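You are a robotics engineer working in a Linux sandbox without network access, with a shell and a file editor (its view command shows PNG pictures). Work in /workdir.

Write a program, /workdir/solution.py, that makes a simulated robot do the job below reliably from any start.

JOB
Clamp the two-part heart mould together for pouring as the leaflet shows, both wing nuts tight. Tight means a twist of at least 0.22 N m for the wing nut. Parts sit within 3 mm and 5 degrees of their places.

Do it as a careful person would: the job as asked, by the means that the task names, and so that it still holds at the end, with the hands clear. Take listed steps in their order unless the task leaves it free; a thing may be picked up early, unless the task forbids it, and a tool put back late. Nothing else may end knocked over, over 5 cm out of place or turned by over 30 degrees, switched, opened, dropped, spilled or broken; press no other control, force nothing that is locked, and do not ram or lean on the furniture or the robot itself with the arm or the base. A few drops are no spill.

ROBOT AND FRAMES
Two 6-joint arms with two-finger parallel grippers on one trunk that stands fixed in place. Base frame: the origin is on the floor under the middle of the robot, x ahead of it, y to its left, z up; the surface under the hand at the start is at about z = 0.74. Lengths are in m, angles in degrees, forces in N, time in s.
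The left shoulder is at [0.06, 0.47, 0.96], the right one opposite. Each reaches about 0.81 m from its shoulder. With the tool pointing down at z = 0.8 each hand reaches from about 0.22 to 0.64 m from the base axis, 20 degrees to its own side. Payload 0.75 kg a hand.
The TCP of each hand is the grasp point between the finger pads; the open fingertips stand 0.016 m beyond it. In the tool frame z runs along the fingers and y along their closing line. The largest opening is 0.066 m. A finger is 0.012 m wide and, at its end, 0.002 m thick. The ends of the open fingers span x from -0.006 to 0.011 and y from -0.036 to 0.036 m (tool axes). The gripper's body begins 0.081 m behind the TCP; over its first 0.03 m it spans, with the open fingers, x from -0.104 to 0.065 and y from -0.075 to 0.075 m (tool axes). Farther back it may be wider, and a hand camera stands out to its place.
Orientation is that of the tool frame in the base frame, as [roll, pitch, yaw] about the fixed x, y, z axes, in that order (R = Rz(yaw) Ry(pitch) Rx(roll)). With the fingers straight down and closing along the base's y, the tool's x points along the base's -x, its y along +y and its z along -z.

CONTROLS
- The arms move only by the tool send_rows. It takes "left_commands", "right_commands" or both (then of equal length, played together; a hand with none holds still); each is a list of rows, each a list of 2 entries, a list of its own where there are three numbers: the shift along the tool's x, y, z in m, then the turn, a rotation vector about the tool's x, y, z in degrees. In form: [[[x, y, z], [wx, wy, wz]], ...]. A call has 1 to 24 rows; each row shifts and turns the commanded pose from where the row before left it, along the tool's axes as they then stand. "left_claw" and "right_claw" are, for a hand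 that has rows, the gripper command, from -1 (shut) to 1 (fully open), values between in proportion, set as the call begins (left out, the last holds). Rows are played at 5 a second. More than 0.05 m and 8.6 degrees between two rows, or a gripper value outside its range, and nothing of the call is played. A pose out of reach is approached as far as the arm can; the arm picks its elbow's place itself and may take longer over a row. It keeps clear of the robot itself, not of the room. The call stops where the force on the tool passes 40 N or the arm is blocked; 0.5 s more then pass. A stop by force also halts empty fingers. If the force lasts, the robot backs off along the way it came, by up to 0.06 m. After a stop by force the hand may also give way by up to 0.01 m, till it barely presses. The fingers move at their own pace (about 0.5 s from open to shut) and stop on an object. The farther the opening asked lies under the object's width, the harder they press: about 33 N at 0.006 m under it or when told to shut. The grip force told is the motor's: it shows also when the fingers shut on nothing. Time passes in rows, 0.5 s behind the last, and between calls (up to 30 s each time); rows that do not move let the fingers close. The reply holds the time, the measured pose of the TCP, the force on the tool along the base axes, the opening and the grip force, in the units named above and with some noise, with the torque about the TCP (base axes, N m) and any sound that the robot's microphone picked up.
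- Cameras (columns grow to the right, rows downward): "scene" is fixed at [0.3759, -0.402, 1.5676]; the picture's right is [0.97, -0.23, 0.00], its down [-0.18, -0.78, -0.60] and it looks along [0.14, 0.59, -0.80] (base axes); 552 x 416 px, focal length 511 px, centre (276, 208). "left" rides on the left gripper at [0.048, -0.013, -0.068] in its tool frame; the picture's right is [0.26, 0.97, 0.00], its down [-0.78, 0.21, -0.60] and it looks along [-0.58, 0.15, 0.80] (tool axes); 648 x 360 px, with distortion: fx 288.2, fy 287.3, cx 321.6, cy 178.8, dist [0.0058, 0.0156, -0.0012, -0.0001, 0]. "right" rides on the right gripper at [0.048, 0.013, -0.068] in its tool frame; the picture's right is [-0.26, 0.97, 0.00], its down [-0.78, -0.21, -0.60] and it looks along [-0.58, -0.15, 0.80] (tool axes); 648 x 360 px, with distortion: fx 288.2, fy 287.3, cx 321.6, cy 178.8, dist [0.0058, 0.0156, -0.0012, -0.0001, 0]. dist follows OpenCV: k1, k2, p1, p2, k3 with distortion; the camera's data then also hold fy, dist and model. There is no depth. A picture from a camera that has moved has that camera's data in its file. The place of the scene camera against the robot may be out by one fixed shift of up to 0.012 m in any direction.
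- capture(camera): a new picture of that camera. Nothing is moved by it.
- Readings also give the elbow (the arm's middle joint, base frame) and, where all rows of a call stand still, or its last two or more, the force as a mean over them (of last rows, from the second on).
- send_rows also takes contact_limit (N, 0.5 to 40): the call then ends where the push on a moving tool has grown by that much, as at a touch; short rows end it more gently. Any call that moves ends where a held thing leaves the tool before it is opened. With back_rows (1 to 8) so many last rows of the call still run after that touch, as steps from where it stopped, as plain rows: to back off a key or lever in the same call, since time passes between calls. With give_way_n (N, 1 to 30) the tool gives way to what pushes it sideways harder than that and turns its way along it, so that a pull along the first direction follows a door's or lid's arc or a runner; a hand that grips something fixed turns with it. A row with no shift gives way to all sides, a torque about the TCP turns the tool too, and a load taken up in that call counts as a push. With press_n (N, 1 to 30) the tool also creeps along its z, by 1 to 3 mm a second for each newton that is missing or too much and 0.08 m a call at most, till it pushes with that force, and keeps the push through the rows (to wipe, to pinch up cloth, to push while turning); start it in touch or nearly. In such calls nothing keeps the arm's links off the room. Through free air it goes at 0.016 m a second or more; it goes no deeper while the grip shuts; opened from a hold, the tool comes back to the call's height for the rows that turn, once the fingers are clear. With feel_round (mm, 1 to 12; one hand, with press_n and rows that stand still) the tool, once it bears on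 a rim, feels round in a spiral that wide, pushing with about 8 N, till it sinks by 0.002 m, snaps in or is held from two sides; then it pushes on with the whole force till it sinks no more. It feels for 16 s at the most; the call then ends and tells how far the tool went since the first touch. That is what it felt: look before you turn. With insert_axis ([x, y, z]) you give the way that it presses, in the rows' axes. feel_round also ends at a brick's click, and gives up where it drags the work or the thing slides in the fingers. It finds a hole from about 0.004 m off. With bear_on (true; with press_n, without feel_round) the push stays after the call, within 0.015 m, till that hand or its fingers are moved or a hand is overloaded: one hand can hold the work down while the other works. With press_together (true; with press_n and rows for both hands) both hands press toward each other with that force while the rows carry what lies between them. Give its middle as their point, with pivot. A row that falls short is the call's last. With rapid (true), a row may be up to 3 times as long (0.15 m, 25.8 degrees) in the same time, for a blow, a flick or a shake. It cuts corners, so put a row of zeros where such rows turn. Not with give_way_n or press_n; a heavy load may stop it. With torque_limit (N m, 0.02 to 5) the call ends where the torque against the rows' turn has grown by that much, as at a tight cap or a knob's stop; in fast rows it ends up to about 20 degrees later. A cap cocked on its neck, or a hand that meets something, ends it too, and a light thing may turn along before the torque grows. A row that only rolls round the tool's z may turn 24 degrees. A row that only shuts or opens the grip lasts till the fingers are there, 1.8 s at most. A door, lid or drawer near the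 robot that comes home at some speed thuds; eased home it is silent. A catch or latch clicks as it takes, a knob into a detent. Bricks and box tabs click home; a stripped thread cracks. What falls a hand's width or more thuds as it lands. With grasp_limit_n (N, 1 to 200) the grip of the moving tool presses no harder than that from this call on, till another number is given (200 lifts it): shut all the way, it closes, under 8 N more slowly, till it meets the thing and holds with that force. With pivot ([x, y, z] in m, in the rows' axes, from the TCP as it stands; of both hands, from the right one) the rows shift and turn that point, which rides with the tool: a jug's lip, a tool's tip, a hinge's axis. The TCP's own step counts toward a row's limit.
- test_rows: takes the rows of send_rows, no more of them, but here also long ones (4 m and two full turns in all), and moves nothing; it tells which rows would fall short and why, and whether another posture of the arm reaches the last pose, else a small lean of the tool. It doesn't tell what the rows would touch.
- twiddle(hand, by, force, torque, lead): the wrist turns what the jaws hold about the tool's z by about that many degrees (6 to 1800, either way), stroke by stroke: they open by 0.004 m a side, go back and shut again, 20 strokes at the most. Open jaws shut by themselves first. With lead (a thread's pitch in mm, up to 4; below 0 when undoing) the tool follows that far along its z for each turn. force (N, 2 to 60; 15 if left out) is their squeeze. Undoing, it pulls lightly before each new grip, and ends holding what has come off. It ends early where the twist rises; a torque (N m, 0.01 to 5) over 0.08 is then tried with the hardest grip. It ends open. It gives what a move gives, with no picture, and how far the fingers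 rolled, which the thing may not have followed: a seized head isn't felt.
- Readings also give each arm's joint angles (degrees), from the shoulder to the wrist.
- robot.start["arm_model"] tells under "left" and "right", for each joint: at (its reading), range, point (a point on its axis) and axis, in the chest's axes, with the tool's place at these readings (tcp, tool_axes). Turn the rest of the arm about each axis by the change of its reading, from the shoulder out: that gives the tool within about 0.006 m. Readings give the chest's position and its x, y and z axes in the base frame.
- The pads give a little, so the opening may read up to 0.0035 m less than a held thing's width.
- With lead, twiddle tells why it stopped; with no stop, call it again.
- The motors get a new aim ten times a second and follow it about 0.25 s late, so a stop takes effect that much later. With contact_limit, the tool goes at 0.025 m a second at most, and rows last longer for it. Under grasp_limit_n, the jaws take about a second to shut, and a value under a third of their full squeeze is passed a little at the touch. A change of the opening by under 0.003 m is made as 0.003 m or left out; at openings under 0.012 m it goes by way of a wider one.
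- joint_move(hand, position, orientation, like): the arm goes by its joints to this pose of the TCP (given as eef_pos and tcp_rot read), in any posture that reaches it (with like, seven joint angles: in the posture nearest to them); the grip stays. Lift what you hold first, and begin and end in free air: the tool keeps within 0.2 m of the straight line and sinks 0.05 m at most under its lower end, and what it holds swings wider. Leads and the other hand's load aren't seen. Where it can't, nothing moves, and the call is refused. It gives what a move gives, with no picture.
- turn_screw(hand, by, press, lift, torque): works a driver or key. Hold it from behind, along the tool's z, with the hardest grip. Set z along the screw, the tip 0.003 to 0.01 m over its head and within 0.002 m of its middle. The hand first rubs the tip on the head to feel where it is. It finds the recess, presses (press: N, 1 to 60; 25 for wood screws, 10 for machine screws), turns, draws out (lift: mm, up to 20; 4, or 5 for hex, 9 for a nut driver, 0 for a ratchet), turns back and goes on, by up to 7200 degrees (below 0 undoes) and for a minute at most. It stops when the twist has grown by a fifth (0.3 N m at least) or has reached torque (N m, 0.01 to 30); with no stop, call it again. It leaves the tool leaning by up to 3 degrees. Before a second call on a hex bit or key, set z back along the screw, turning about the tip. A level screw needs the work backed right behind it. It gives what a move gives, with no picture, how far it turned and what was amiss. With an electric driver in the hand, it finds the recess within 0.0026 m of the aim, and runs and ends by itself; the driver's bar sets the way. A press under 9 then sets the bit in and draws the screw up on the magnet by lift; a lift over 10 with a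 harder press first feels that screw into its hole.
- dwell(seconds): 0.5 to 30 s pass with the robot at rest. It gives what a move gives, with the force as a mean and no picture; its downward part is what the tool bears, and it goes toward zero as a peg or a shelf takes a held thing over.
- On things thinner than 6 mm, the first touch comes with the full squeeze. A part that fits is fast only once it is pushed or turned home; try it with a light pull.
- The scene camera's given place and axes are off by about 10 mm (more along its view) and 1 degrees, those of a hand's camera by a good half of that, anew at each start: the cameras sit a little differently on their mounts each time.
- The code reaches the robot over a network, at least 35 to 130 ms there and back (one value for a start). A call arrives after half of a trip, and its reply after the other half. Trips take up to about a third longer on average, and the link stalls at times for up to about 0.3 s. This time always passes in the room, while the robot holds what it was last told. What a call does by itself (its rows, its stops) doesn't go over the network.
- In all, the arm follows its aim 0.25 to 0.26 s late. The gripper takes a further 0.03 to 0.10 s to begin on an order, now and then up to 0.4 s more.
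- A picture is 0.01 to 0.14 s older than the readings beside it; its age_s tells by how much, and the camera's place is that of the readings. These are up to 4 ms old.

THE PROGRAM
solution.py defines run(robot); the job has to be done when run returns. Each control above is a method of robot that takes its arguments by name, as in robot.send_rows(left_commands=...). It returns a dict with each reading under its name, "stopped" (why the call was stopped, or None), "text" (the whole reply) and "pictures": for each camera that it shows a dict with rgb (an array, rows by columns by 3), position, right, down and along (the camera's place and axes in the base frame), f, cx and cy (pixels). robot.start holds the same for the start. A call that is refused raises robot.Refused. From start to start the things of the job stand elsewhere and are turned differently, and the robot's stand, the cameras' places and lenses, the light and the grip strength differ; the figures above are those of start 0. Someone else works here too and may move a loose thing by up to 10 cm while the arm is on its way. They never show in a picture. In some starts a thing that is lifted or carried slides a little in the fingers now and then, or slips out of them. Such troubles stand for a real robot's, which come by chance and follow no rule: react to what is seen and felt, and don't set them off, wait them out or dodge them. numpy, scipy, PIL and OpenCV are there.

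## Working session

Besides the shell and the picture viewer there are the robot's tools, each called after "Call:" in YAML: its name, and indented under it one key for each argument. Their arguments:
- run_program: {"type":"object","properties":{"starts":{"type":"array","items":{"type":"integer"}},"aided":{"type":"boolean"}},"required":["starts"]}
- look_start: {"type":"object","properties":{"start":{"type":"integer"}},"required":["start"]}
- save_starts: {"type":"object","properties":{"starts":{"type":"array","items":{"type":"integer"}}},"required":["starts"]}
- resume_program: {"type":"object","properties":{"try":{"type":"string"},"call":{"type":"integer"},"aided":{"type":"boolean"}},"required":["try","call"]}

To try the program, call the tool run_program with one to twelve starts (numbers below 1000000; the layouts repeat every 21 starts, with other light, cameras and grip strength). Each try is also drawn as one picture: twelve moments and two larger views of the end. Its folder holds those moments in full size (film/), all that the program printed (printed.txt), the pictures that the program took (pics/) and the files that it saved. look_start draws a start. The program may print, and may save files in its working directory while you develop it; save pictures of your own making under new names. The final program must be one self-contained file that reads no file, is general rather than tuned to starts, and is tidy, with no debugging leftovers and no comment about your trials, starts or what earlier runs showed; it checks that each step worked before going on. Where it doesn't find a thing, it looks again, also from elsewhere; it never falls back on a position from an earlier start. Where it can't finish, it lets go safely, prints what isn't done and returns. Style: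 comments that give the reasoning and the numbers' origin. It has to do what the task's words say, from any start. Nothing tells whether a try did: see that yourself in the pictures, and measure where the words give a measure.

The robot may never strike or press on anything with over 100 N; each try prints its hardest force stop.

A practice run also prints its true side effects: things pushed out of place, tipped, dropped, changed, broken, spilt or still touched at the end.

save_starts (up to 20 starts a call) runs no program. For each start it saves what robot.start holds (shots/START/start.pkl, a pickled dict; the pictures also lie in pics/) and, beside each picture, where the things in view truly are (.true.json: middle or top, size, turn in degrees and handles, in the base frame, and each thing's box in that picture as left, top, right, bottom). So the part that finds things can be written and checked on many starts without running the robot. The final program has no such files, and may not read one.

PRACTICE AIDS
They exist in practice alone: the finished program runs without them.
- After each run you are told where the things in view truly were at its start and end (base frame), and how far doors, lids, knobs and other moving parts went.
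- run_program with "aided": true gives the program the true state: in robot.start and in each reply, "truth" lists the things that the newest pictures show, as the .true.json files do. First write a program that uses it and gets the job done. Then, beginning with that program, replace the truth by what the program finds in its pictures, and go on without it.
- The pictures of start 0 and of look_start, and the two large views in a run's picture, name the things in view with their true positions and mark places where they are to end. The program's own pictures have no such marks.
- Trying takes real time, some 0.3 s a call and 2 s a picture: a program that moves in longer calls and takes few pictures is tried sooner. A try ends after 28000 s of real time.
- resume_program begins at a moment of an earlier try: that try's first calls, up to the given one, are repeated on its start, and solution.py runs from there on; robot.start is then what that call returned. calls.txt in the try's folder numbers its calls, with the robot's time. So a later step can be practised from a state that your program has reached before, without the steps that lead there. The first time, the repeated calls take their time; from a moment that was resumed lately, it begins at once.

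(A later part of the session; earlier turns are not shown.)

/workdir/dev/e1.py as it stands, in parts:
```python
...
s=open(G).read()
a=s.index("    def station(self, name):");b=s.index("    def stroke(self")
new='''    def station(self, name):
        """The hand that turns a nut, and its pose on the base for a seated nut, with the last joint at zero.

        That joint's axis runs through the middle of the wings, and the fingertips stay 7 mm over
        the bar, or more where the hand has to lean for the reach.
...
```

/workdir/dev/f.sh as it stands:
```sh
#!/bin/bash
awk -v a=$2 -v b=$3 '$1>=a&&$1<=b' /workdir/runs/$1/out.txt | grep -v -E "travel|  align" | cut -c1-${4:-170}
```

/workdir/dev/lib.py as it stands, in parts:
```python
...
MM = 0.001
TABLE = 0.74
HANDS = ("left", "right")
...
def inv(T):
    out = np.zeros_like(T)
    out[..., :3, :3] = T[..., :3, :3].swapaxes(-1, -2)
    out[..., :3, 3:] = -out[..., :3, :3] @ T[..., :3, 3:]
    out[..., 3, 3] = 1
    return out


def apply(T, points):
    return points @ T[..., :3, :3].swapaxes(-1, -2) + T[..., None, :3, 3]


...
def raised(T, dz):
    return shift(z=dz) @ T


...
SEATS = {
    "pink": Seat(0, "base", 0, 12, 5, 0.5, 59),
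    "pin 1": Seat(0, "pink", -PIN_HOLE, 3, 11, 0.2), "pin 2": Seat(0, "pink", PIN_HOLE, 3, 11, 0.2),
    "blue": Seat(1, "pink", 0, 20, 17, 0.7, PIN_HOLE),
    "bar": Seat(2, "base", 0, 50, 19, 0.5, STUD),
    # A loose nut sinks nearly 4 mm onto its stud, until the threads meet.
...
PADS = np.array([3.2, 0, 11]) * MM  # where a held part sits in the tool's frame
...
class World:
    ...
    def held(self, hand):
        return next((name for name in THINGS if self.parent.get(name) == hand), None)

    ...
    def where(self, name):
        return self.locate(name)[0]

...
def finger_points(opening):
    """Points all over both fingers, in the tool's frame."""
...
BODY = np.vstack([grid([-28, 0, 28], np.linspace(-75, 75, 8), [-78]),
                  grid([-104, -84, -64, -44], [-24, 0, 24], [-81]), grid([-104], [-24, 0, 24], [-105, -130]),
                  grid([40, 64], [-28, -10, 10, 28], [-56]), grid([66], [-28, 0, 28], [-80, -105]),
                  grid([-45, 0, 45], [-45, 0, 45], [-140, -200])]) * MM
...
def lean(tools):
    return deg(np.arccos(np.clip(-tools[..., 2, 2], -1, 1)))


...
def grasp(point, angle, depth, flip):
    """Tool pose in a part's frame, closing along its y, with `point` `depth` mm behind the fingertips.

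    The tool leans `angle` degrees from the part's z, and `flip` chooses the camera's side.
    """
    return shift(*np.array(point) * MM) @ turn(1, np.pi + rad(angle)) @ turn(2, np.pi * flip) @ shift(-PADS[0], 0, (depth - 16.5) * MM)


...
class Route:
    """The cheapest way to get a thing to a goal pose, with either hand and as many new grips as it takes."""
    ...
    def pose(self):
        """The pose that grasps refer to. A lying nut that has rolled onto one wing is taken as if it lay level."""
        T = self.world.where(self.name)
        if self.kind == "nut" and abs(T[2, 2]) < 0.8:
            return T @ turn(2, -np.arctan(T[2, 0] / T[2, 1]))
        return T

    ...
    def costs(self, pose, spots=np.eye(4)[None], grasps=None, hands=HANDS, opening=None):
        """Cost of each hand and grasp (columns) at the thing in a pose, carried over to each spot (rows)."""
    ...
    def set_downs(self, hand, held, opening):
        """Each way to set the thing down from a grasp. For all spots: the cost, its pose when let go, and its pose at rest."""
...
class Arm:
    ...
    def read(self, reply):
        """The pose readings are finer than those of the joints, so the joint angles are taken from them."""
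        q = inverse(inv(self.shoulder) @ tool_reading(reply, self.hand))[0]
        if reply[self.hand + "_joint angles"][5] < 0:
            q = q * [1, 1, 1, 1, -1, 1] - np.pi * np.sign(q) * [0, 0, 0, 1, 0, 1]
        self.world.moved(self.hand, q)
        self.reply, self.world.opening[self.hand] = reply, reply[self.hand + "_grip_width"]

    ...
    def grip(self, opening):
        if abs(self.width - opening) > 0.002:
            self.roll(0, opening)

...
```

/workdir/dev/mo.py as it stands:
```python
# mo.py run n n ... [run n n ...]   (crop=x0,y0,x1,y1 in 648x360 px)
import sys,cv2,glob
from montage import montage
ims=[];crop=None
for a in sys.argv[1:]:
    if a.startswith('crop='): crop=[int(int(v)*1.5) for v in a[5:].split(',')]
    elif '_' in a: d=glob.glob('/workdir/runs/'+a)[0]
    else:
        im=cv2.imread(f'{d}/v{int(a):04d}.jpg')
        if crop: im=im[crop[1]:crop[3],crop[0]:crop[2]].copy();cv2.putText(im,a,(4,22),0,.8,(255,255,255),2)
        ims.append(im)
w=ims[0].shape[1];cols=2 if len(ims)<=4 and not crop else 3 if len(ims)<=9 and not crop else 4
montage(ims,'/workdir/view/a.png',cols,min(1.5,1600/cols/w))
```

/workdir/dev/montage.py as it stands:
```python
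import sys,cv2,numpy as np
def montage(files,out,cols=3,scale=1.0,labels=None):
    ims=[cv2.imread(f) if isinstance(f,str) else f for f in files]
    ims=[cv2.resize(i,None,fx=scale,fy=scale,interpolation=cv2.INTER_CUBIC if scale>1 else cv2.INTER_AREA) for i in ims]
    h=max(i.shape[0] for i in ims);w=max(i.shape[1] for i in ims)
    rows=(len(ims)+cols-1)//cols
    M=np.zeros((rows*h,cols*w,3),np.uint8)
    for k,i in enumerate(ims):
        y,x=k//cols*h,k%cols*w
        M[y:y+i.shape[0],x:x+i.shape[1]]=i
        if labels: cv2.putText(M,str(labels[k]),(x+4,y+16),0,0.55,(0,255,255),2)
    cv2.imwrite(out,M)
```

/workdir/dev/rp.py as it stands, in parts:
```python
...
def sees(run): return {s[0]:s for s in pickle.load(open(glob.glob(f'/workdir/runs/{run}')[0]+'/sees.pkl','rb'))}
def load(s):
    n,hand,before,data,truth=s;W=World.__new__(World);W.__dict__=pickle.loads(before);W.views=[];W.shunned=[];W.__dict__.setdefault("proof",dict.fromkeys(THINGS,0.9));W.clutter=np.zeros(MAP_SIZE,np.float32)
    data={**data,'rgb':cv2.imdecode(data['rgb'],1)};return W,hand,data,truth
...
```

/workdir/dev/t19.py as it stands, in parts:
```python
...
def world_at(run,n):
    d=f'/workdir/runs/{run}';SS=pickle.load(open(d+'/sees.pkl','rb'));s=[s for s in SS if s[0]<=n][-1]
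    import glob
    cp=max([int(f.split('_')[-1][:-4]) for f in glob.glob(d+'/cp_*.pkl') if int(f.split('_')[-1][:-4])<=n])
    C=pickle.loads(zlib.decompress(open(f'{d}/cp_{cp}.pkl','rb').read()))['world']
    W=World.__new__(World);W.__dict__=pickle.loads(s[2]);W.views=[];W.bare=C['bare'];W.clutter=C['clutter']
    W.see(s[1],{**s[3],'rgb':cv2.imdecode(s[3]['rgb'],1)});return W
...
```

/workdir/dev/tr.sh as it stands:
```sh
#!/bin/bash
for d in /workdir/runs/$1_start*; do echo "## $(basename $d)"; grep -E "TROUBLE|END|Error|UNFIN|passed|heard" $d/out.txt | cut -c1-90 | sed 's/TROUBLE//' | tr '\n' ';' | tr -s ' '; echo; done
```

```bash
cd /workdir/dev; ./tr.sh 047 2>&1 | cut -c1-520; ./f.sh 047_start185 318 440 230 | head -90
```

```text
## 047_start161
 26 pink does not show; 32 pink is not where it was; 696 END t=848.1 real=2425;
## 047_start169
 444 nut 2 does not show; 484 nut 2 does not show; 499 nut 2 does not show; 514 nut 2 does not show; 526 nut 2 does not show; 538 nut 2 does not show; 551 nut 2 does not show; 564 nut 2 does not show; 576 nut 2 does not show; 617 nut 2 does not show; 629 nut 2 does not show; 629 END t=773.9 real=1825;
## 047_start172
 494 nut 2 does not show; 557 missed nut 2; 801 END t=941.0 real=2522;
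## 047_start173
 328 stopped (right hand): the held thing left the tool; the commanded pose is now; 333 nut 1 has shifted in the fingers; 779 END t=933.3 real=2694;
## 047_start176
 689 END t=819.0 real=2252;
## 047_start180
 29 pink does not show; 157 pin 2 does not go in; 354 nut 1 slipped out; 766 END t=887.3 real=2530;
## 047_start184
 415 missed nut 1; 838 END t=987.3 real=2656;
## 047_start185
 352 joint_move was refused: it found no way there; nothing moved; 363 joint_move was refused: it found no way there; nothing moved; 373 joint_move was refused: it found no way there; nothing moved; 384 joint_move was refused: it found no way there; nothing moved; 387 STOP stopped (right hand): the force on the tool passed its limit at 40 N (the readin; 387 stopped (right hand): the force on the tool passed its limit at 40 N (the rea; 398 joint_move was refused: it found no way there; nothing moved; 401 STOP stoppe
## 047_start188
 207 bar slipped out; 831 END t=940.5 real=2771;
## 047_start210
 350 nut 1 does not show; 375 nut 1 slipped out; 383 nut 1 is out of reach; 829 END t=988.0 real=2684;
## 047_start221
 165 blue does not show; 171 blue is not where it was; 527 missed nut 2; 560 missed nut 2; 812 END t=1001.0 real=2634;
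## 047_start223
 154 pin 2 does not go in; 814 END t=918.2 real=2474;
 318   drag [ 4.29 -1.    0.86] [12.7, 8.1, -3.1]
 323   see r bar:0.95/149[ 5.1  0.2  0.1 -0.6  0. ]
 326   see r base:0.67/53[ 5.5  0.2 -0.2 -0.1  0.1] bar:0.91/220[ 5.2  0.2  0.1 -0.6  0.1]
 326 route bar right 22.3 True [86. -7. 10.] 36.0
 329   see r base:0.94/47[ 5.5  0.1 -0.2 -0.1  0.1] bar:0.88/77[ 5.3  0.1  0.1 -0.6  0.1]
 332   see r base!:0.91/12 bar:0.67/86[ 5.3  0.1  0.1 -0.6  0. ]
 333   advance [(-0.0, 0.3, 0.0)]
 336   advance [(-1.8, -5.3, 8.6), (0.0, -2.1, 4.2), (0.9, -0.6, 0.7)]
 337 width 0.0438
 341   upset bar
 341   see r base!:0.91/12 bar^:0.87/62[5.3 0.  0.2 0.1 1.1]
 341 destination [ 0.64 -0.06  0.75] False
 346   upset bar
 346   see r base:0.98/86[ 5.5  0.1 -0.2 -0.1  0.1] bar^:0.75/73[ 5.3  0.7  0.6  0.2 -0.4]
 348   advance [(-65.2, -32.9, 26.3), (-65.3, -33.3, 27.8)]
 351 REFUSED it found no way there; nothing moved [10.26 69.21 47.14 68.31 79.53 66.89] {'hand': 'right', 'position': [0.5843107057199197, -0.17902342969072027, 0.7885447235588705], 'like': [11.16456524580286, 70.95021974811614, 0
 351 REFUSED it found no way there; nothing moved [10.26 69.21 47.14 68.31 79.53 66.89] {'hand': 'right', 'position': [0.5848504226859828, -0.1789169096874778, 0.7899215079237651], 'like': [11.16456524580286, 70.84021974811616, 0.
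 351 REFUSED it found no way there; nothing moved [10.26 69.21 47.14 68.31 79.53 66.89] {'hand': 'right', 'position': [0.5851190018422392, -0.1788639021772564, 0.790610542344916], 'like': [11.16456524580286, 70.78521974811615, 0.0
 352 REFUSED it found no way there; nothing moved [10.2  68.96 47.63 68.77 79.28 66.74] {'hand': 'right', 'position': [0.5851190018422392, -0.1788639021772564, 0.790610542344916], 'like': [11.16456524580286, 70.78521974811615, 0.0
 352 TROUBLE joint_move was refused: it found no way there; nothing moved
 354 destination [ 0.64 -0.06  0.75] False
 357   upset bar
 357   see r base:0.92/104[ 5.5  0.1 -0.2 -0.1  0. ] pink!:0.36/42 bar^:0.93/77[ 4.8  0.6  0.2 -0.2 -1.1]
 359   advance [(-65.3, -32.8, 33.3), (-65.9, -32.9, 33.7)]
 360 REFUSED it found no way there; nothing moved [10.68 68.07 49.42 67.76 78.27 64.44] {'hand': 'right', 'position': [0.578123472846519, -0.1888233125197557, 0.7806885212005534], 'like': [10.796384084312589, 71.03392264475052, 0.
 361 REFUSED it found no way there; nothing moved [10.73 69.25 46.83 66.34 80.18 66.78] {'hand': 'right', 'position': [0.578123472846519, -0.1888233125197557, 0.7806885212005534], 'like': [10.796384084312589, 71.03392264475052, 0.
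 362 REFUSED it found no way there; nothing moved [10.82 69.14 47.04 66.   80.17 66.54] {'hand': 'right', 'position': [0.578123472846519, -0.1888233125197557, 0.7806885212005534], 'like': [10.796384084312589, 71.03392264475052, 0.
 363 REFUSED it found no way there; nothing moved [10.87 69.13 47.1  65.6  80.3  66.33] {'hand': 'right', 'position': [0.578123472846519, -0.1888233125197557, 0.7806885212005534], 'like': [10.796384084312589, 71.03392264475052, 0.
 363 TROUBLE joint_move was refused: it found no way there; nothing moved
 365 destination [ 0.64 -0.06  0.75] False
 368   see r base:0.89/112[ 5.5  0.1 -0.2 -0.1  0. ] pink!:0.44/44 bar^:0.80/78[ 5.   0.4  1.9  0.1 -1.6]
 370   advance [(-63.0, -32.2, 33.4), (-63.4, -32.2, 33.6)]
 370 REFUSED it found no way there; nothing moved [10.65 67.   51.71 68.7  77.52 61.81] {'hand': 'right', 'position': [0.5791877721634013, -0.19083308882725958, 0.7823780693790723], 'like': [10.528008358433997, 70.86775786234399, 
 371 REFUSED it found no way there; nothing moved [10.66 68.25 49.05 67.64 79.21 64.68] {'hand': 'right', 'position': [0.5791877721634013, -0.19083308882725958, 0.7823780693790723], 'like': [10.528008358433997, 70.86775786234399, 
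 372 REFUSED it found no way there; nothing moved [10.84 68.86 47.72 66.35 80.34 65.68] {'hand': 'right', 'position': [0.5791877721634013, -0.19083308882725958, 0.7823780693790723], 'like': [10.528008358433997, 70.86775786234399, 
 373 REFUSED it found no way there; nothing moved [10.86 68.85 47.76 66.23 80.35 65.64] {'hand': 'right', 'position': [0.5791877721634013, -0.19083308882725958, 0.7823780693790723], 'like': [10.528008358433997, 70.86775786234399, 
 373 TROUBLE joint_move was refused: it found no way there; nothing moved
 375 destination [ 0.64 -0.06  0.75] False
 378   upset bar
 378   see r base:0.91/113[ 5.5  0.1 -0.2 -0.1  0.1] bar^:0.94/82[ 5.6  0.   0.5 -0.2 -0.1]
 380   advance [(-62.1, -35.6, 42.8), (-62.5, -35.8, 43.3)]
 381 REFUSED it found no way there; nothing moved [10.24 68.64 48.25 69.83 80.3  64.05] {'hand': 'right', 'position': [0.5832715191599656, -0.18289200139417927, 0.801879546678975], 'like': [10.357928262852372, 71.12492905002306, 0
 382 REFUSED it found no way there; nothing moved [10.11 69.38 47.04 70.16 81.48 65.08] {'hand': 'right', 'position': [0.5832715191599656, -0.18289200139417927, 0.801879546678975], 'like': [10.357928262852372, 71.12492905002306, 0
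 383 REFUSED it found no way there; nothing moved [ 9.89 69.72 46.52 70.95 82.19 65.28] {'hand': 'right', 'position': [0.5832715191599656, -0.18289200139417927, 0.801879546678975], 'like': [10.357928262852372, 71.12492905002306, 0
 384 REFUSED it found no way there; nothing moved [ 9.85 69.49 47.   71.23 82.05 65.07] {'hand': 'right', 'position': [0.5832715191599656, -0.18289200139417927, 0.801879546678975], 'like': [10.357928262852372, 71.12492905002306, 0
 384 TROUBLE joint_move was refused: it found no way there; nothing moved
 386 destination [ 0.64 -0.06  0.75] False
 387   TEXT ['stops so far: 1, the hardest at 40 N']
 387 STOP stopped (right hand): the force on the tool passed its limit at 40 N (the readings are from after the stop); the commanded pose is now the measured one
 387 TROUBLE stopped (right hand): the force on the tool passed its limit at 40 N (the readings are from after the stop); the commanded pose is now the measured one
 388   TEXT ['stops so far: 1, the hardest at 40 N']
 389   TEXT ['stops so far: 1, the hardest at 40 N']
 389 destination [ 0.64 -0.06  0.75] False
 390   TEXT ['stops so far: 1, the hardest at 40 N']
 391   TEXT ['stops so far: 1, the hardest at 40 N']
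 392   upset bar
 392   see r base:0.92/127[ 5.5  0.1 -0.2 -0.1  0.1] bar^:0.96/98[ 4.8 -0.   0.2  0.3  0.2]
 393   TEXT ['stops so far: 1, the hardest at 40 N']
 394   TEXT ['stops so far: 1, the hardest at 40 N']
 394   advance [(-64.0, -40.6, 53.5), (-65.4, -41.4, 54.9)]
 395   TEXT ['stops so far: 1, the hardest at 40 N']
 395 REFUSED it found no way there; nothing moved [ 9.88 68.59 48.7  73.33 82.16 62.68] {'hand': 'right', 'position': [0.5835081926947816, -0.18096173996771037, 0.8198340277210533], 'like': [9.989771831676745, 70.79007094672205, 0
 396   TEXT ['stops so far: 1, the hardest at 40 N']
 396 REFUSED it found no way there; nothing moved [ 9.7  69.67 47.19 74.33 83.71 63.86] {'hand': 'right', 'position': [0.5835081926947816, -0.18096173996771037, 0.8198340277210533], 'like': [9.989771831676745, 70.79007094672205, 0
 397   TEXT ['stops so far: 1, the hardest at 40 N']
 397 REFUSED it found no way there; nothing moved [ 9.45 69.68 47.37 75.58 83.9  63.72] {'hand': 'right', 'position': [0.5835081926947816, -0.18096173996771037, 0.8198340277210533], 'like': [9.989771831676745, 70.79007094672205, 0
 398   TEXT ['stops so far: 1, the hardest at 40 N']
 398 REFUSED it found no way there; nothing moved [ 9.3  69.69 47.46 76.15 84.09 63.48] {'hand': 'right', 'position': [0.5835081926947816, -0.18096173996771037, 0.8198340277210533], 'like': [9.989771831676745, 70.79007094672205, 0
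 398 TROUBLE joint_move was refused: it found no way there; nothing moved
 399   TEXT ['stops so far: 1, the hardest at 40 N']
 400   TEXT ['stops so far: 1, the hardest at 40 N']
 400 destination [ 0.64 -0.06  0.75] False
 401   TEXT ['stops so far: 2, the hardest at 40 N']
 401 STOP stopped (right hand): the force on the tool passed its limit at 40 N (the readings are from after the stop); the commanded pose is now the measured one
 401 TROUBLE stopped (right hand): the force on the tool passed its limit at 40 N (the readings are from after the stop); the commanded pose is now the measured one
 402   TEXT ['stops so far: 2, the hardest at 40 N']
 403   TEXT ['stops so far: 2, the hardest at 40 N']
 403 destination [ 0.64 -0.06  0.75] False
 404   TEXT ['stops so far: 3, the hardest at 40 N']
 404 STOP stopped (right hand): the force on the tool passed its limit at 40 N (the readings are from after the stop); the commanded pose is now the measured one
 404 TROUBLE stopped (right hand): the force on the tool passed its limit at 40 N (the readings are from after the stop); the commanded pose is now the measured one
 405   TEXT ['stops so far: 3, the hardest at 40 N']
 406   TEXT ['stops so far: 3, the hardest at 40 N']
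 406 destination [ 0.64 -0.06  0.75] False
 407   TEXT ['stops so far: 3, the hardest at 40 N']
 408   TEXT ['stops so far: 3, the hardest at 40 N']
 409   upset bar
 409   see r base:0.95/130[ 5.5  0.1 -0.2 -0.1  0.1] bar^:0.97/157[ 5.1  0.6 -0.7 -0.4  0.1]
 410   TEXT ['stops so far: 4, the hardest at 52 N']
 410 STOP stopped (right hand): the force on the tool passed its limit at 52 N (the readings are from after the stop); the commanded pose is now the measured one
```

View /workdir/runs/047_start185/film.png

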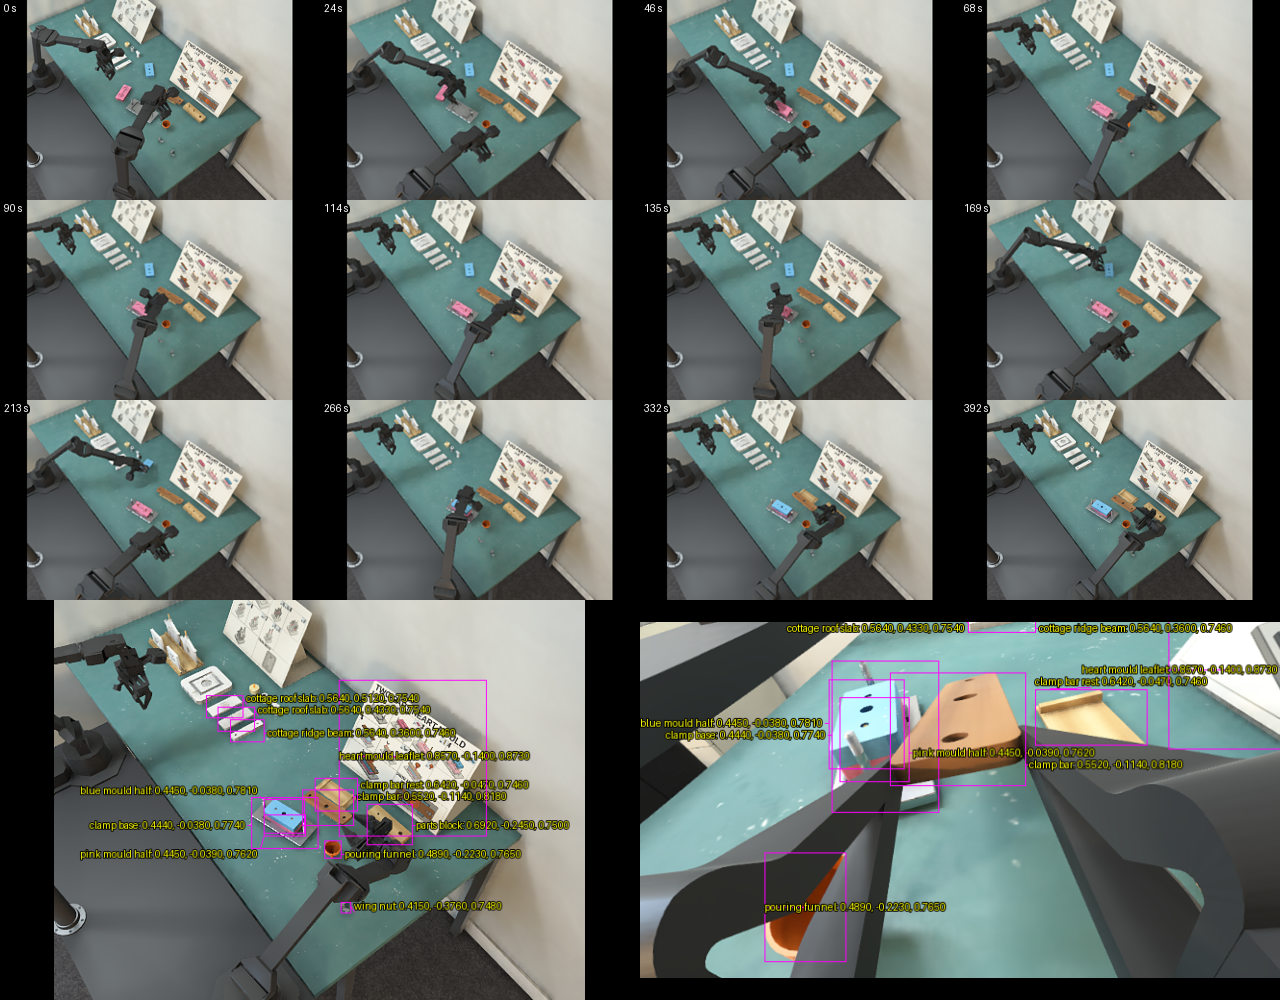

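```bash
cd /workdir/dev; cat > t35.py <<'E'
from t19 import *
for run,n0,n1 in [('047_start185',326,341),('046_start80',353,368)]:
    name='bar'
    W=world_at(run,n0);R=Route(W,name,W.where('base')@SEATS[name].pose)
    print(run,R.cost,R.hand,R.rough,(R.grasp[:3,3]*1e3).round(),lean(R.grasp), 'spots',[(len(s[0]),np.isfinite(s[3]).sum()) for s in R.stops])
    for c,p,r in R.set_downs(R.hand,R.grasp,R.opening): print(' planned grasp: finite',np.isfinite(c).sum(),c.min(),p[c.argmin()][:3,3])
    W2=world_at(run,n1);R.world=W2;held=inv(W2.pose[name]);print(held[:3]*[1,1,1,1e3],lean(held));print(R.grasp[:3]*[1,1,1,1e3])
    for spots,put,get,onward in R.stops:
        over = MM - min(0, apply(put @ R.grip.symmetries @ held, finger_points(R.opening))[..., 2].min(1).max())
        c=R.costs(raised(put,over),spots,held[None],[R.hand],R.opening)[:,0]
        print(' held: over',over,'finite',np.isfinite(c).sum(),'both',np.isfinite(c+onward).sum(),(c+onward).min())
        print(' body lowest',apply(raised(put,over)@R.grip.symmetries@held,BODY)[...,2].min(1))
    cv2.imwrite(f'/tmp/{run}.png',np.clip((R.relief.wide-TABLE)*2500,0,255).astype(np.uint8))
cv2.imwrite('/workdir/view/a.png',np.hstack([cv2.imread(f'/tmp/{r}.png')[::-1,::-1] for r in ('047_start185','046_start80')]))
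E
OMP_NUM_THREADS=1 python t35.py; ./f.sh 047_start185 290 326 150 | grep -v -E "advance|drag"
```

```text
047_start185 22.333505140068013 right True [86. -7. 10.] 36.42979342869574 spots [(703, np.int64(694))]
 planned grasp: finite 47 12.3399187155586 [ 0.33 -0.34  0.75]
[[-0.64  0.01 -0.77 99.58]
 [ 0.    1.    0.    0.  ]
 [ 0.77  0.   -0.64  8.13]] 50.51576940650576
[[-0.74  0.47 -0.48 86.29]
 [ 0.33  0.88  0.35 -6.83]
 [ 0.58  0.1  -0.8  10.21]]
 held: over 0.004761847680189986 finite 0 both 0 inf
 body lowest [-0.02 -0.02]
046_start80 18.178293728386123 right True [88. -6. 12.] 40.37261706930502 spots [(653, np.int64(641))]
 planned grasp: finite 29 10.163774635661358 [ 0.33 -0.38  0.75]
[[-0.8   0.02 -0.6  94.18]
 [ 0.02  1.    0.02 -0.05]
 [ 0.6   0.01 -0.8  13.68]] 36.814908145468166
[[-0.74  0.34 -0.58 87.89]
 [ 0.2   0.93  0.3  -5.51]
 [ 0.64  0.1  -0.76 12.4 ]]
 held: over 0.0018352448690163751 finite 54 both 51 7.601315799212744
 body lowest [0.02 0.02]
 295   see r blue^:0.88/150[ 5.7  0.2  1.1 -0.2  0.2]
 295 left 0.9 proud 1.0 0.8
 295   centre [ 0.21  0.64  0.91  0.29 -0.13 -0.09]
 301   see r blue:0.96/162[ 5.6 -0.1  0.3 -0.1  0.2]
 301 placed? blue True [ 0.07 -0.11  0.12  0.08  0.06 -0.03]
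 301 ===== lay the bar on t=278.6 real=601
 301 route bar right 12.6 False [-47.   8.  26.] 40.0
 305   see r bar:0.79/205[ 5.5  0.   0.1 -0.2  0.1]
 308   see r bar:0.77/212[ 5.5  0.   0.1 -0.2  0.1]
 323   see r bar:0.95/149[ 5.1  0.2  0.1 -0.6  0. ]
 326   see r base:0.67/53[ 5.5  0.2 -0.2 -0.1  0.1] bar:0.91/220[ 5.2  0.2  0.1 -0.6  0.1]
 326 route bar right 22.3 True [86. -7. 10.] 36.0
```

```bash
cd /workdir/dev; cat > t36.py <<'E'
# end grasps of the bar: where the pads sit, and the true sag
import glob,re,pickle
from lib import *
for d in sorted(glob.glob('/workdir/runs/04[4-7]_start*')):
    L=open(d+'/out.txt').read().splitlines();S=None
    for i,l in enumerate(L):
        m=re.search(r'route bar (\w+) [\d.]+ True \[(.*)\] ([\d.]+)',l)
        if not m: continue
        if abs(float(m[2].split()[0]))<60: continue
        S=S or pickle.load(open(d+'/sees.pkl','rb'));w=None;tr=''
        for k in L[i+1:]:
            if ' route ' in k: break
            if ' width ' in k: w=int(k.split()[0]);wd=k.split()[-1]
            if 'TROUBLE' in k: tr+=' '+' '.join(k.split()[2:5])
        if w is None: continue
        after=[s for s in S if s[0]>w][:2];out=[]
        for s in after:
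            st=pickle.loads(s[2]);t=[t for t in s[4] if t['name']=='clamp bar']
            if st['parent'].get('bar') in HANDS:
                out.append(f"pad {abs((inv(st['pose']['bar'])@np.r_[PADS,1])[0])*1e3:.0f} z {(inv(st['pose']['bar'])@np.r_[PADS,1])[2]*1e3:.0f} tilt {t[0]['tilt'] if t else None}")
        print(d[14:],m[2],m[3],wd,*out,tr,sep=' | ')
E
OMP_NUM_THREADS=1 python t36.py
```

```text
044_start101 | 87. -7. 10. | 40.0 | 0.0436 | pad 79 z 4 tilt 3 | pad 85 z 5 tilt 3 | 
044_start104 | -85.   2.  21. | 44.0 | 0.0429 | pad 78 z 11 tilt 2 | pad 83 z 12 tilt 0 | 
044_start181 | 88. -3. 10. | 36.0 | 0.0434 | pad 77 z 4 tilt 3 | pad 78 z 3 tilt 4 | 
044_start85 | 88.  2. 13. | 36.0 | 0.0433 | pad 78 z 7 tilt 1 | pad 82 z 6 tilt 0 | 
044_start89 | 88.  3. 13. | 36.0 | 0.0429 | pad 77 z 7 tilt 2 | pad 78 z 7 tilt 4 | 
044_start96 | 89. -3. 12. | 40.0 | 0.0435 | pad 79 z 7 tilt 3 | pad 83 z 7 tilt 4 |  stopped in row
044_start99 | 87. -3. 14. | 31.0 | 0.0437 | pad 77 z 7 tilt 1 | pad 82 z 7 tilt 9 | 
045_start130 | 87. -3. 14. | 31.0 | 0.0436 | pad 79 z 6 tilt 2 | pad 82 z 5 tilt 3 | 
045_start143 | 88. -6. 12. | 40.0 | 0.0437 | pad 78 z 6 tilt 1 | pad 85 z 8 tilt 7 | 
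045_start148 | 88.  2. 13. | 36.0 | 0.0433 |  bar slipped out
045_start148 | 88.  0. 13. | 36.0 | 0.043 | pad 78 z 7 tilt 0 | pad 78 z 7 tilt 0 | 
045_start152 | 88.  4. 16. | 36.0 | 0.0435 | pad 79 z 9 tilt 0 | pad 79 z 9 tilt 1 | 
045_start159 | 89. -3. 14. | 40.0 | 0.0429 | pad 77 z 8 tilt 3 | pad 79 z 8 tilt 5 | 
045_start189 | 87.  3. 14. | 31.0 | 0.0437 | pad 77 z 7 tilt 2 | pad 77 z 6 tilt 4 | 
046_start134 | 87.  3. 14. | 31.0 | 0.0437 |  bar slipped out
046_start134 | 88.  2. 16. | 36.0 | 0.0437 | pad 79 z 9 tilt 0 |  bar slipped out
046_start134 | 89.  2. 13. | 40.0 | 0.0437 | pad 78 z 6 tilt 11 | pad 83 z 6 tilt 1 | 
046_start163 | 89.  2. 13. | 40.0 | 0.0433 | pad 79 z 6 tilt 1 | pad 81 z 5 tilt 1 | 
046_start202 | 86. -5. 11. | 31.0 | 0.044 | pad 78 z 2 tilt 4 | pad 78 z 2 tilt 10 | 
046_start62 | -85.   2.  21. | 44.0 | 0.0428 | pad 78 z 12 tilt 2 | pad 82 z 11 tilt 0 | 
046_start62 | 88.  4. 16. | 40.0 | 0.0436 | pad 79 z 11 tilt 7 |  bar slipped out
046_start78 | 88. -3. 15. | 36.0 | 0.043 | pad 78 z 9 tilt 2 | pad 77 z 8 tilt 5 | 
046_start80 | 88. -6. 12. | 40.0 | 0.0439 | pad 79 z 7 tilt 0 | pad 85 z 7 tilt 12 | 
046_start82 | 88. -3. 13. | 36.0 | 0.0436 | pad 78 z 7 tilt 1 | pad 81 z 6 tilt 5 | 
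047_start169 | 88.  2. 13. | 36.0 | 0.0432 | pad 78 z 6 tilt 1 | pad 82 z 6 tilt 5 | 
047_start173 | 88.  4. 16. | 36.0 | 0.0432 | pad 76 z 10 tilt 0 | pad 77 z 10 tilt 1 | 
047_start176 | 87.  3. 14. | 31.0 | 0.0434 | pad 76 z 7 tilt 1 | pad 81 z 6 tilt 4 | 
047_start180 | 88. -4. 16. | 40.0 | 0.0435 | pad 77 z 9 tilt 3 | pad 87 z 10 tilt 2 | 
047_start184 | 89.  2. 13. | 40.0 | 0.0432 | pad 78 z 7 tilt 1 | pad 82 z 6 tilt 0 | 
047_start185 | 86. -7. 10. | 36.0 | 0.0438 | pad 78 z 4 tilt 14 | pad 89 z 4 tilt 12 |  joint_move was refused: joint_move was refused: joint_move was refused: joint_move was refused: stopped (right hand): joint_move was refused: stopped (right hand): stopped (right hand): stopped (right hand): stopped (right hand): stopped (right hand):
047_start188 | -85.   2.  21. | 44.0 | 0.0428 |  bar slipped out
047_start188 | -85.   0.  21. | 44.0 | 0.0428 | pad 78 z 12 tilt 0 | pad 78 z 12 tilt 1 | 
047_start210 | 87.  3. 14. | 31.0 | 0.0435 | pad 78 z 6 tilt 2 | pad 81 z 5 tilt 4 | 
047_start223 | 87. -5. 13. | 36.0 | 0.0434 | pad 78 z 6 tilt 1 | pad 87 z 7 tilt 11 | 
```

```bash
cd /workdir/dev; ./f.sh 047_start169 430 530 210 | grep -v -E "advance|rolled|stroke" | head -60
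```

```text
 433   see r base:0.88/117[ 0.3 -3.7  0.  -0.5  0.2] nut 1:0.77/81[-0.8 -4.1 -0.3 -0.1  0.3]
 436 ===== run the second nut down t=473.3 real=1236
 436 route nut 2 left 11.4 False [ 0. 10.  9.] 105.0
 441   see l base:0.78/71[ 0.3 -3.7  0.  -0.5  0.2] pink!:0.03/37 nut 2:0.92/96[ 0.8 -4.7  0.3  0.2  0. ]
 444   see l nut 2!:0.00/124
 444 TROUBLE nut 2 does not show
 451   found nut 2 0.72 [0.56 0.07 0.75]
 451   see l base:0.96/67[ 0.3 -3.7  0.  -0.5  0.2] pink!:0.14/48 nut 2:0.87/63[ 0.6 -5.5 -0.6  0.9 -0.9]
 454   see l base:0.75/158[ 0.3 -3.8  0.  -0.4  0.2]
 454 route nut 2 left 8.2 False [ 7. 17. 25.] 119.0
 458   see l nut 2:0.89/88[ 0.3 -5.4 -0.6 -0.4 -1.1]
 461   see l nut 2:0.88/62[ 0.3 -5.4 -0.6 -0.3 -1. ]
 468   drag [ 0.58 -4.46  0.53] [11.9, -12.4, -4.9]
 469   drag [-0.57 -4.88  0.41] [10.4, -11.8, -4.5]
 470   drag [ 0.32 -5.02  1.22] [12.0, -10.2, -4.3]
 471   drag [ 0.4  -5.67  1.72] [10.5, -10.3, -4.7]
 472   drag [ 0.27 -5.92  2.43] [9.5, -9.6, -3.6]
 477   see l nut 2:0.55/109[-0.6 -6.2 -1.6 -1.9 26.4]
 481   see l base:0.70/69[ 0.3 -3.6  0.  -0.4  0.1] pink!:0.14/63 nut 2:0.46/79[-0.4 -5.9 -1.6 -1.9 26.2]
 481 route nut 2 left 17.9 True [ 0. 12.  5.] 135.0
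 484   see l base:0.77/22[ 0.3 -3.6  0.  -0.4  0.1] nut 2!:0.31/69
 484 TROUBLE nut 2 does not show
 490   see l base:0.72/67[ 0.3 -3.6  0.  -0.4  0.1] pink!:0.07/61 nut 2:0.47/79[-0.3 -5.8 -1.5 -1.9 26. ]
 493   see l base:0.75/157[ 0.3 -3.7  0.  -0.4  0.1]
 493 route nut 2 left 19.7 True [0. 9. 2.] 130.0
 496   see l base:0.47/45[ 0.3 -3.7  0.  -0.4  0.1] nut 2:0.46/92[-0.4 -5.7 -1.5 -1.6 25.8]
 499   see l nut 2!:0.34/119
 499 TROUBLE nut 2 does not show
 505   see l base:0.71/67[ 0.3 -3.7  0.  -0.4  0.1] pink!:0.17/61 nut 2:0.50/80[-0.4 -5.6 -1.5 -1.6 25.6]
 508   see l base:0.76/157[ 0.3 -3.7  0.  -0.4  0.1]
 508 route nut 2 left 23.8 True [ 0.  4. -1.] 150.0
 511   see l base:0.90/49[ 0.3 -3.7  0.  -0.4  0.1] pink!:0.00/35 nut 2:0.49/86[-0.4 -5.6 -1.5 -1.5 25.4]
 514   see l base!:0.62/21 nut 2!:0.38/119
 514 TROUBLE nut 2 does not show
 520   see l base:0.76/66[ 0.3 -3.7  0.  -0.4  0.1] pink!:0.19/60 nut 2:0.47/81[-0.3 -5.5 -1.4 -1.5 25.2]
 523   see l base:0.76/157[ 0.3 -3.8  0.  -0.4  0.1]
 523 route nut 2 left 24.6 True [ 0. 10.  2.] 150.0
 526   see l base:0.48/32[ 0.3 -3.8  0.  -0.4  0.1] nut 2!:0.27/60
 526 TROUBLE nut 2 does not show
```

```bash
cd /workdir/dev; OMP_NUM_THREADS=1 python - <<'E'
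import pickle,numpy as np
S=pickle.load(open('/workdir/runs/047_start169/sees.pkl','rb'))
for s in S:
    if 436<=s[0]<=500:
        print(s[0],[(t['name'][:9],t['centre'],t['yaw'],t['tilt']) for t in s[4] if ('nut' in t['name'] and t['centre'][2]<0.78) or 'rest' in t['name']])
E
OMP_NUM_THREADS=1 python mo.py 047_start169 451 461 477 481 496 499
```

```text
441 [('wing nut', [0.522, 0.123, 0.748], 12.0, 90), ('clamp bar', [0.621, -0.017, 0.746], -63.0, 0)]
444 [('wing nut', [0.553, 0.069, 0.747], -10.0, 118), ('clamp bar', [0.621, -0.017, 0.746], -63.0, 0)]
451 [('wing nut', [0.553, 0.069, 0.747], -10.0, 118), ('clamp bar', [0.621, -0.017, 0.746], -63.0, 0)]
454 [('wing nut', [0.553, 0.069, 0.747], -10.0, 118), ('clamp bar', [0.621, -0.017, 0.746], -63.0, 0)]
458 [('wing nut', [0.553, 0.069, 0.747], -10.0, 118), ('clamp bar', [0.621, -0.017, 0.746], -63.0, 0)]
461 [('wing nut', [0.553, 0.069, 0.747], -10.0, 118), ('clamp bar', [0.621, -0.017, 0.746], -63.0, 0)]
477 [('wing nut', [0.537, 0.096, 0.748], -4.0, 90), ('clamp bar', [0.621, -0.017, 0.746], -63.0, 0)]
481 [('wing nut', [0.537, 0.096, 0.748], -4.0, 90), ('clamp bar', [0.621, -0.017, 0.746], -63.0, 0)]
484 [('wing nut', [0.537, 0.096, 0.748], -4.0, 90), ('clamp bar', [0.621, -0.017, 0.746], -63.0, 0)]
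490 [('wing nut', [0.537, 0.096, 0.748], -4.0, 90), ('clamp bar', [0.621, -0.017, 0.746], -63.0, 0)]
493 [('wing nut', [0.537, 0.096, 0.748], -4.0, 90), ('clamp bar', [0.621, -0.017, 0.746], -63.0, 0)]
496 [('wing nut', [0.537, 0.096, 0.748], -4.0, 90), ('clamp bar', [0.621, -0.017, 0.746], -63.0, 0)]
499 [('wing nut', [0.537, 0.096, 0.748], -4.0, 90), ('clamp bar', [0.621, -0.017, 0.746], -63.0, 0)]
```

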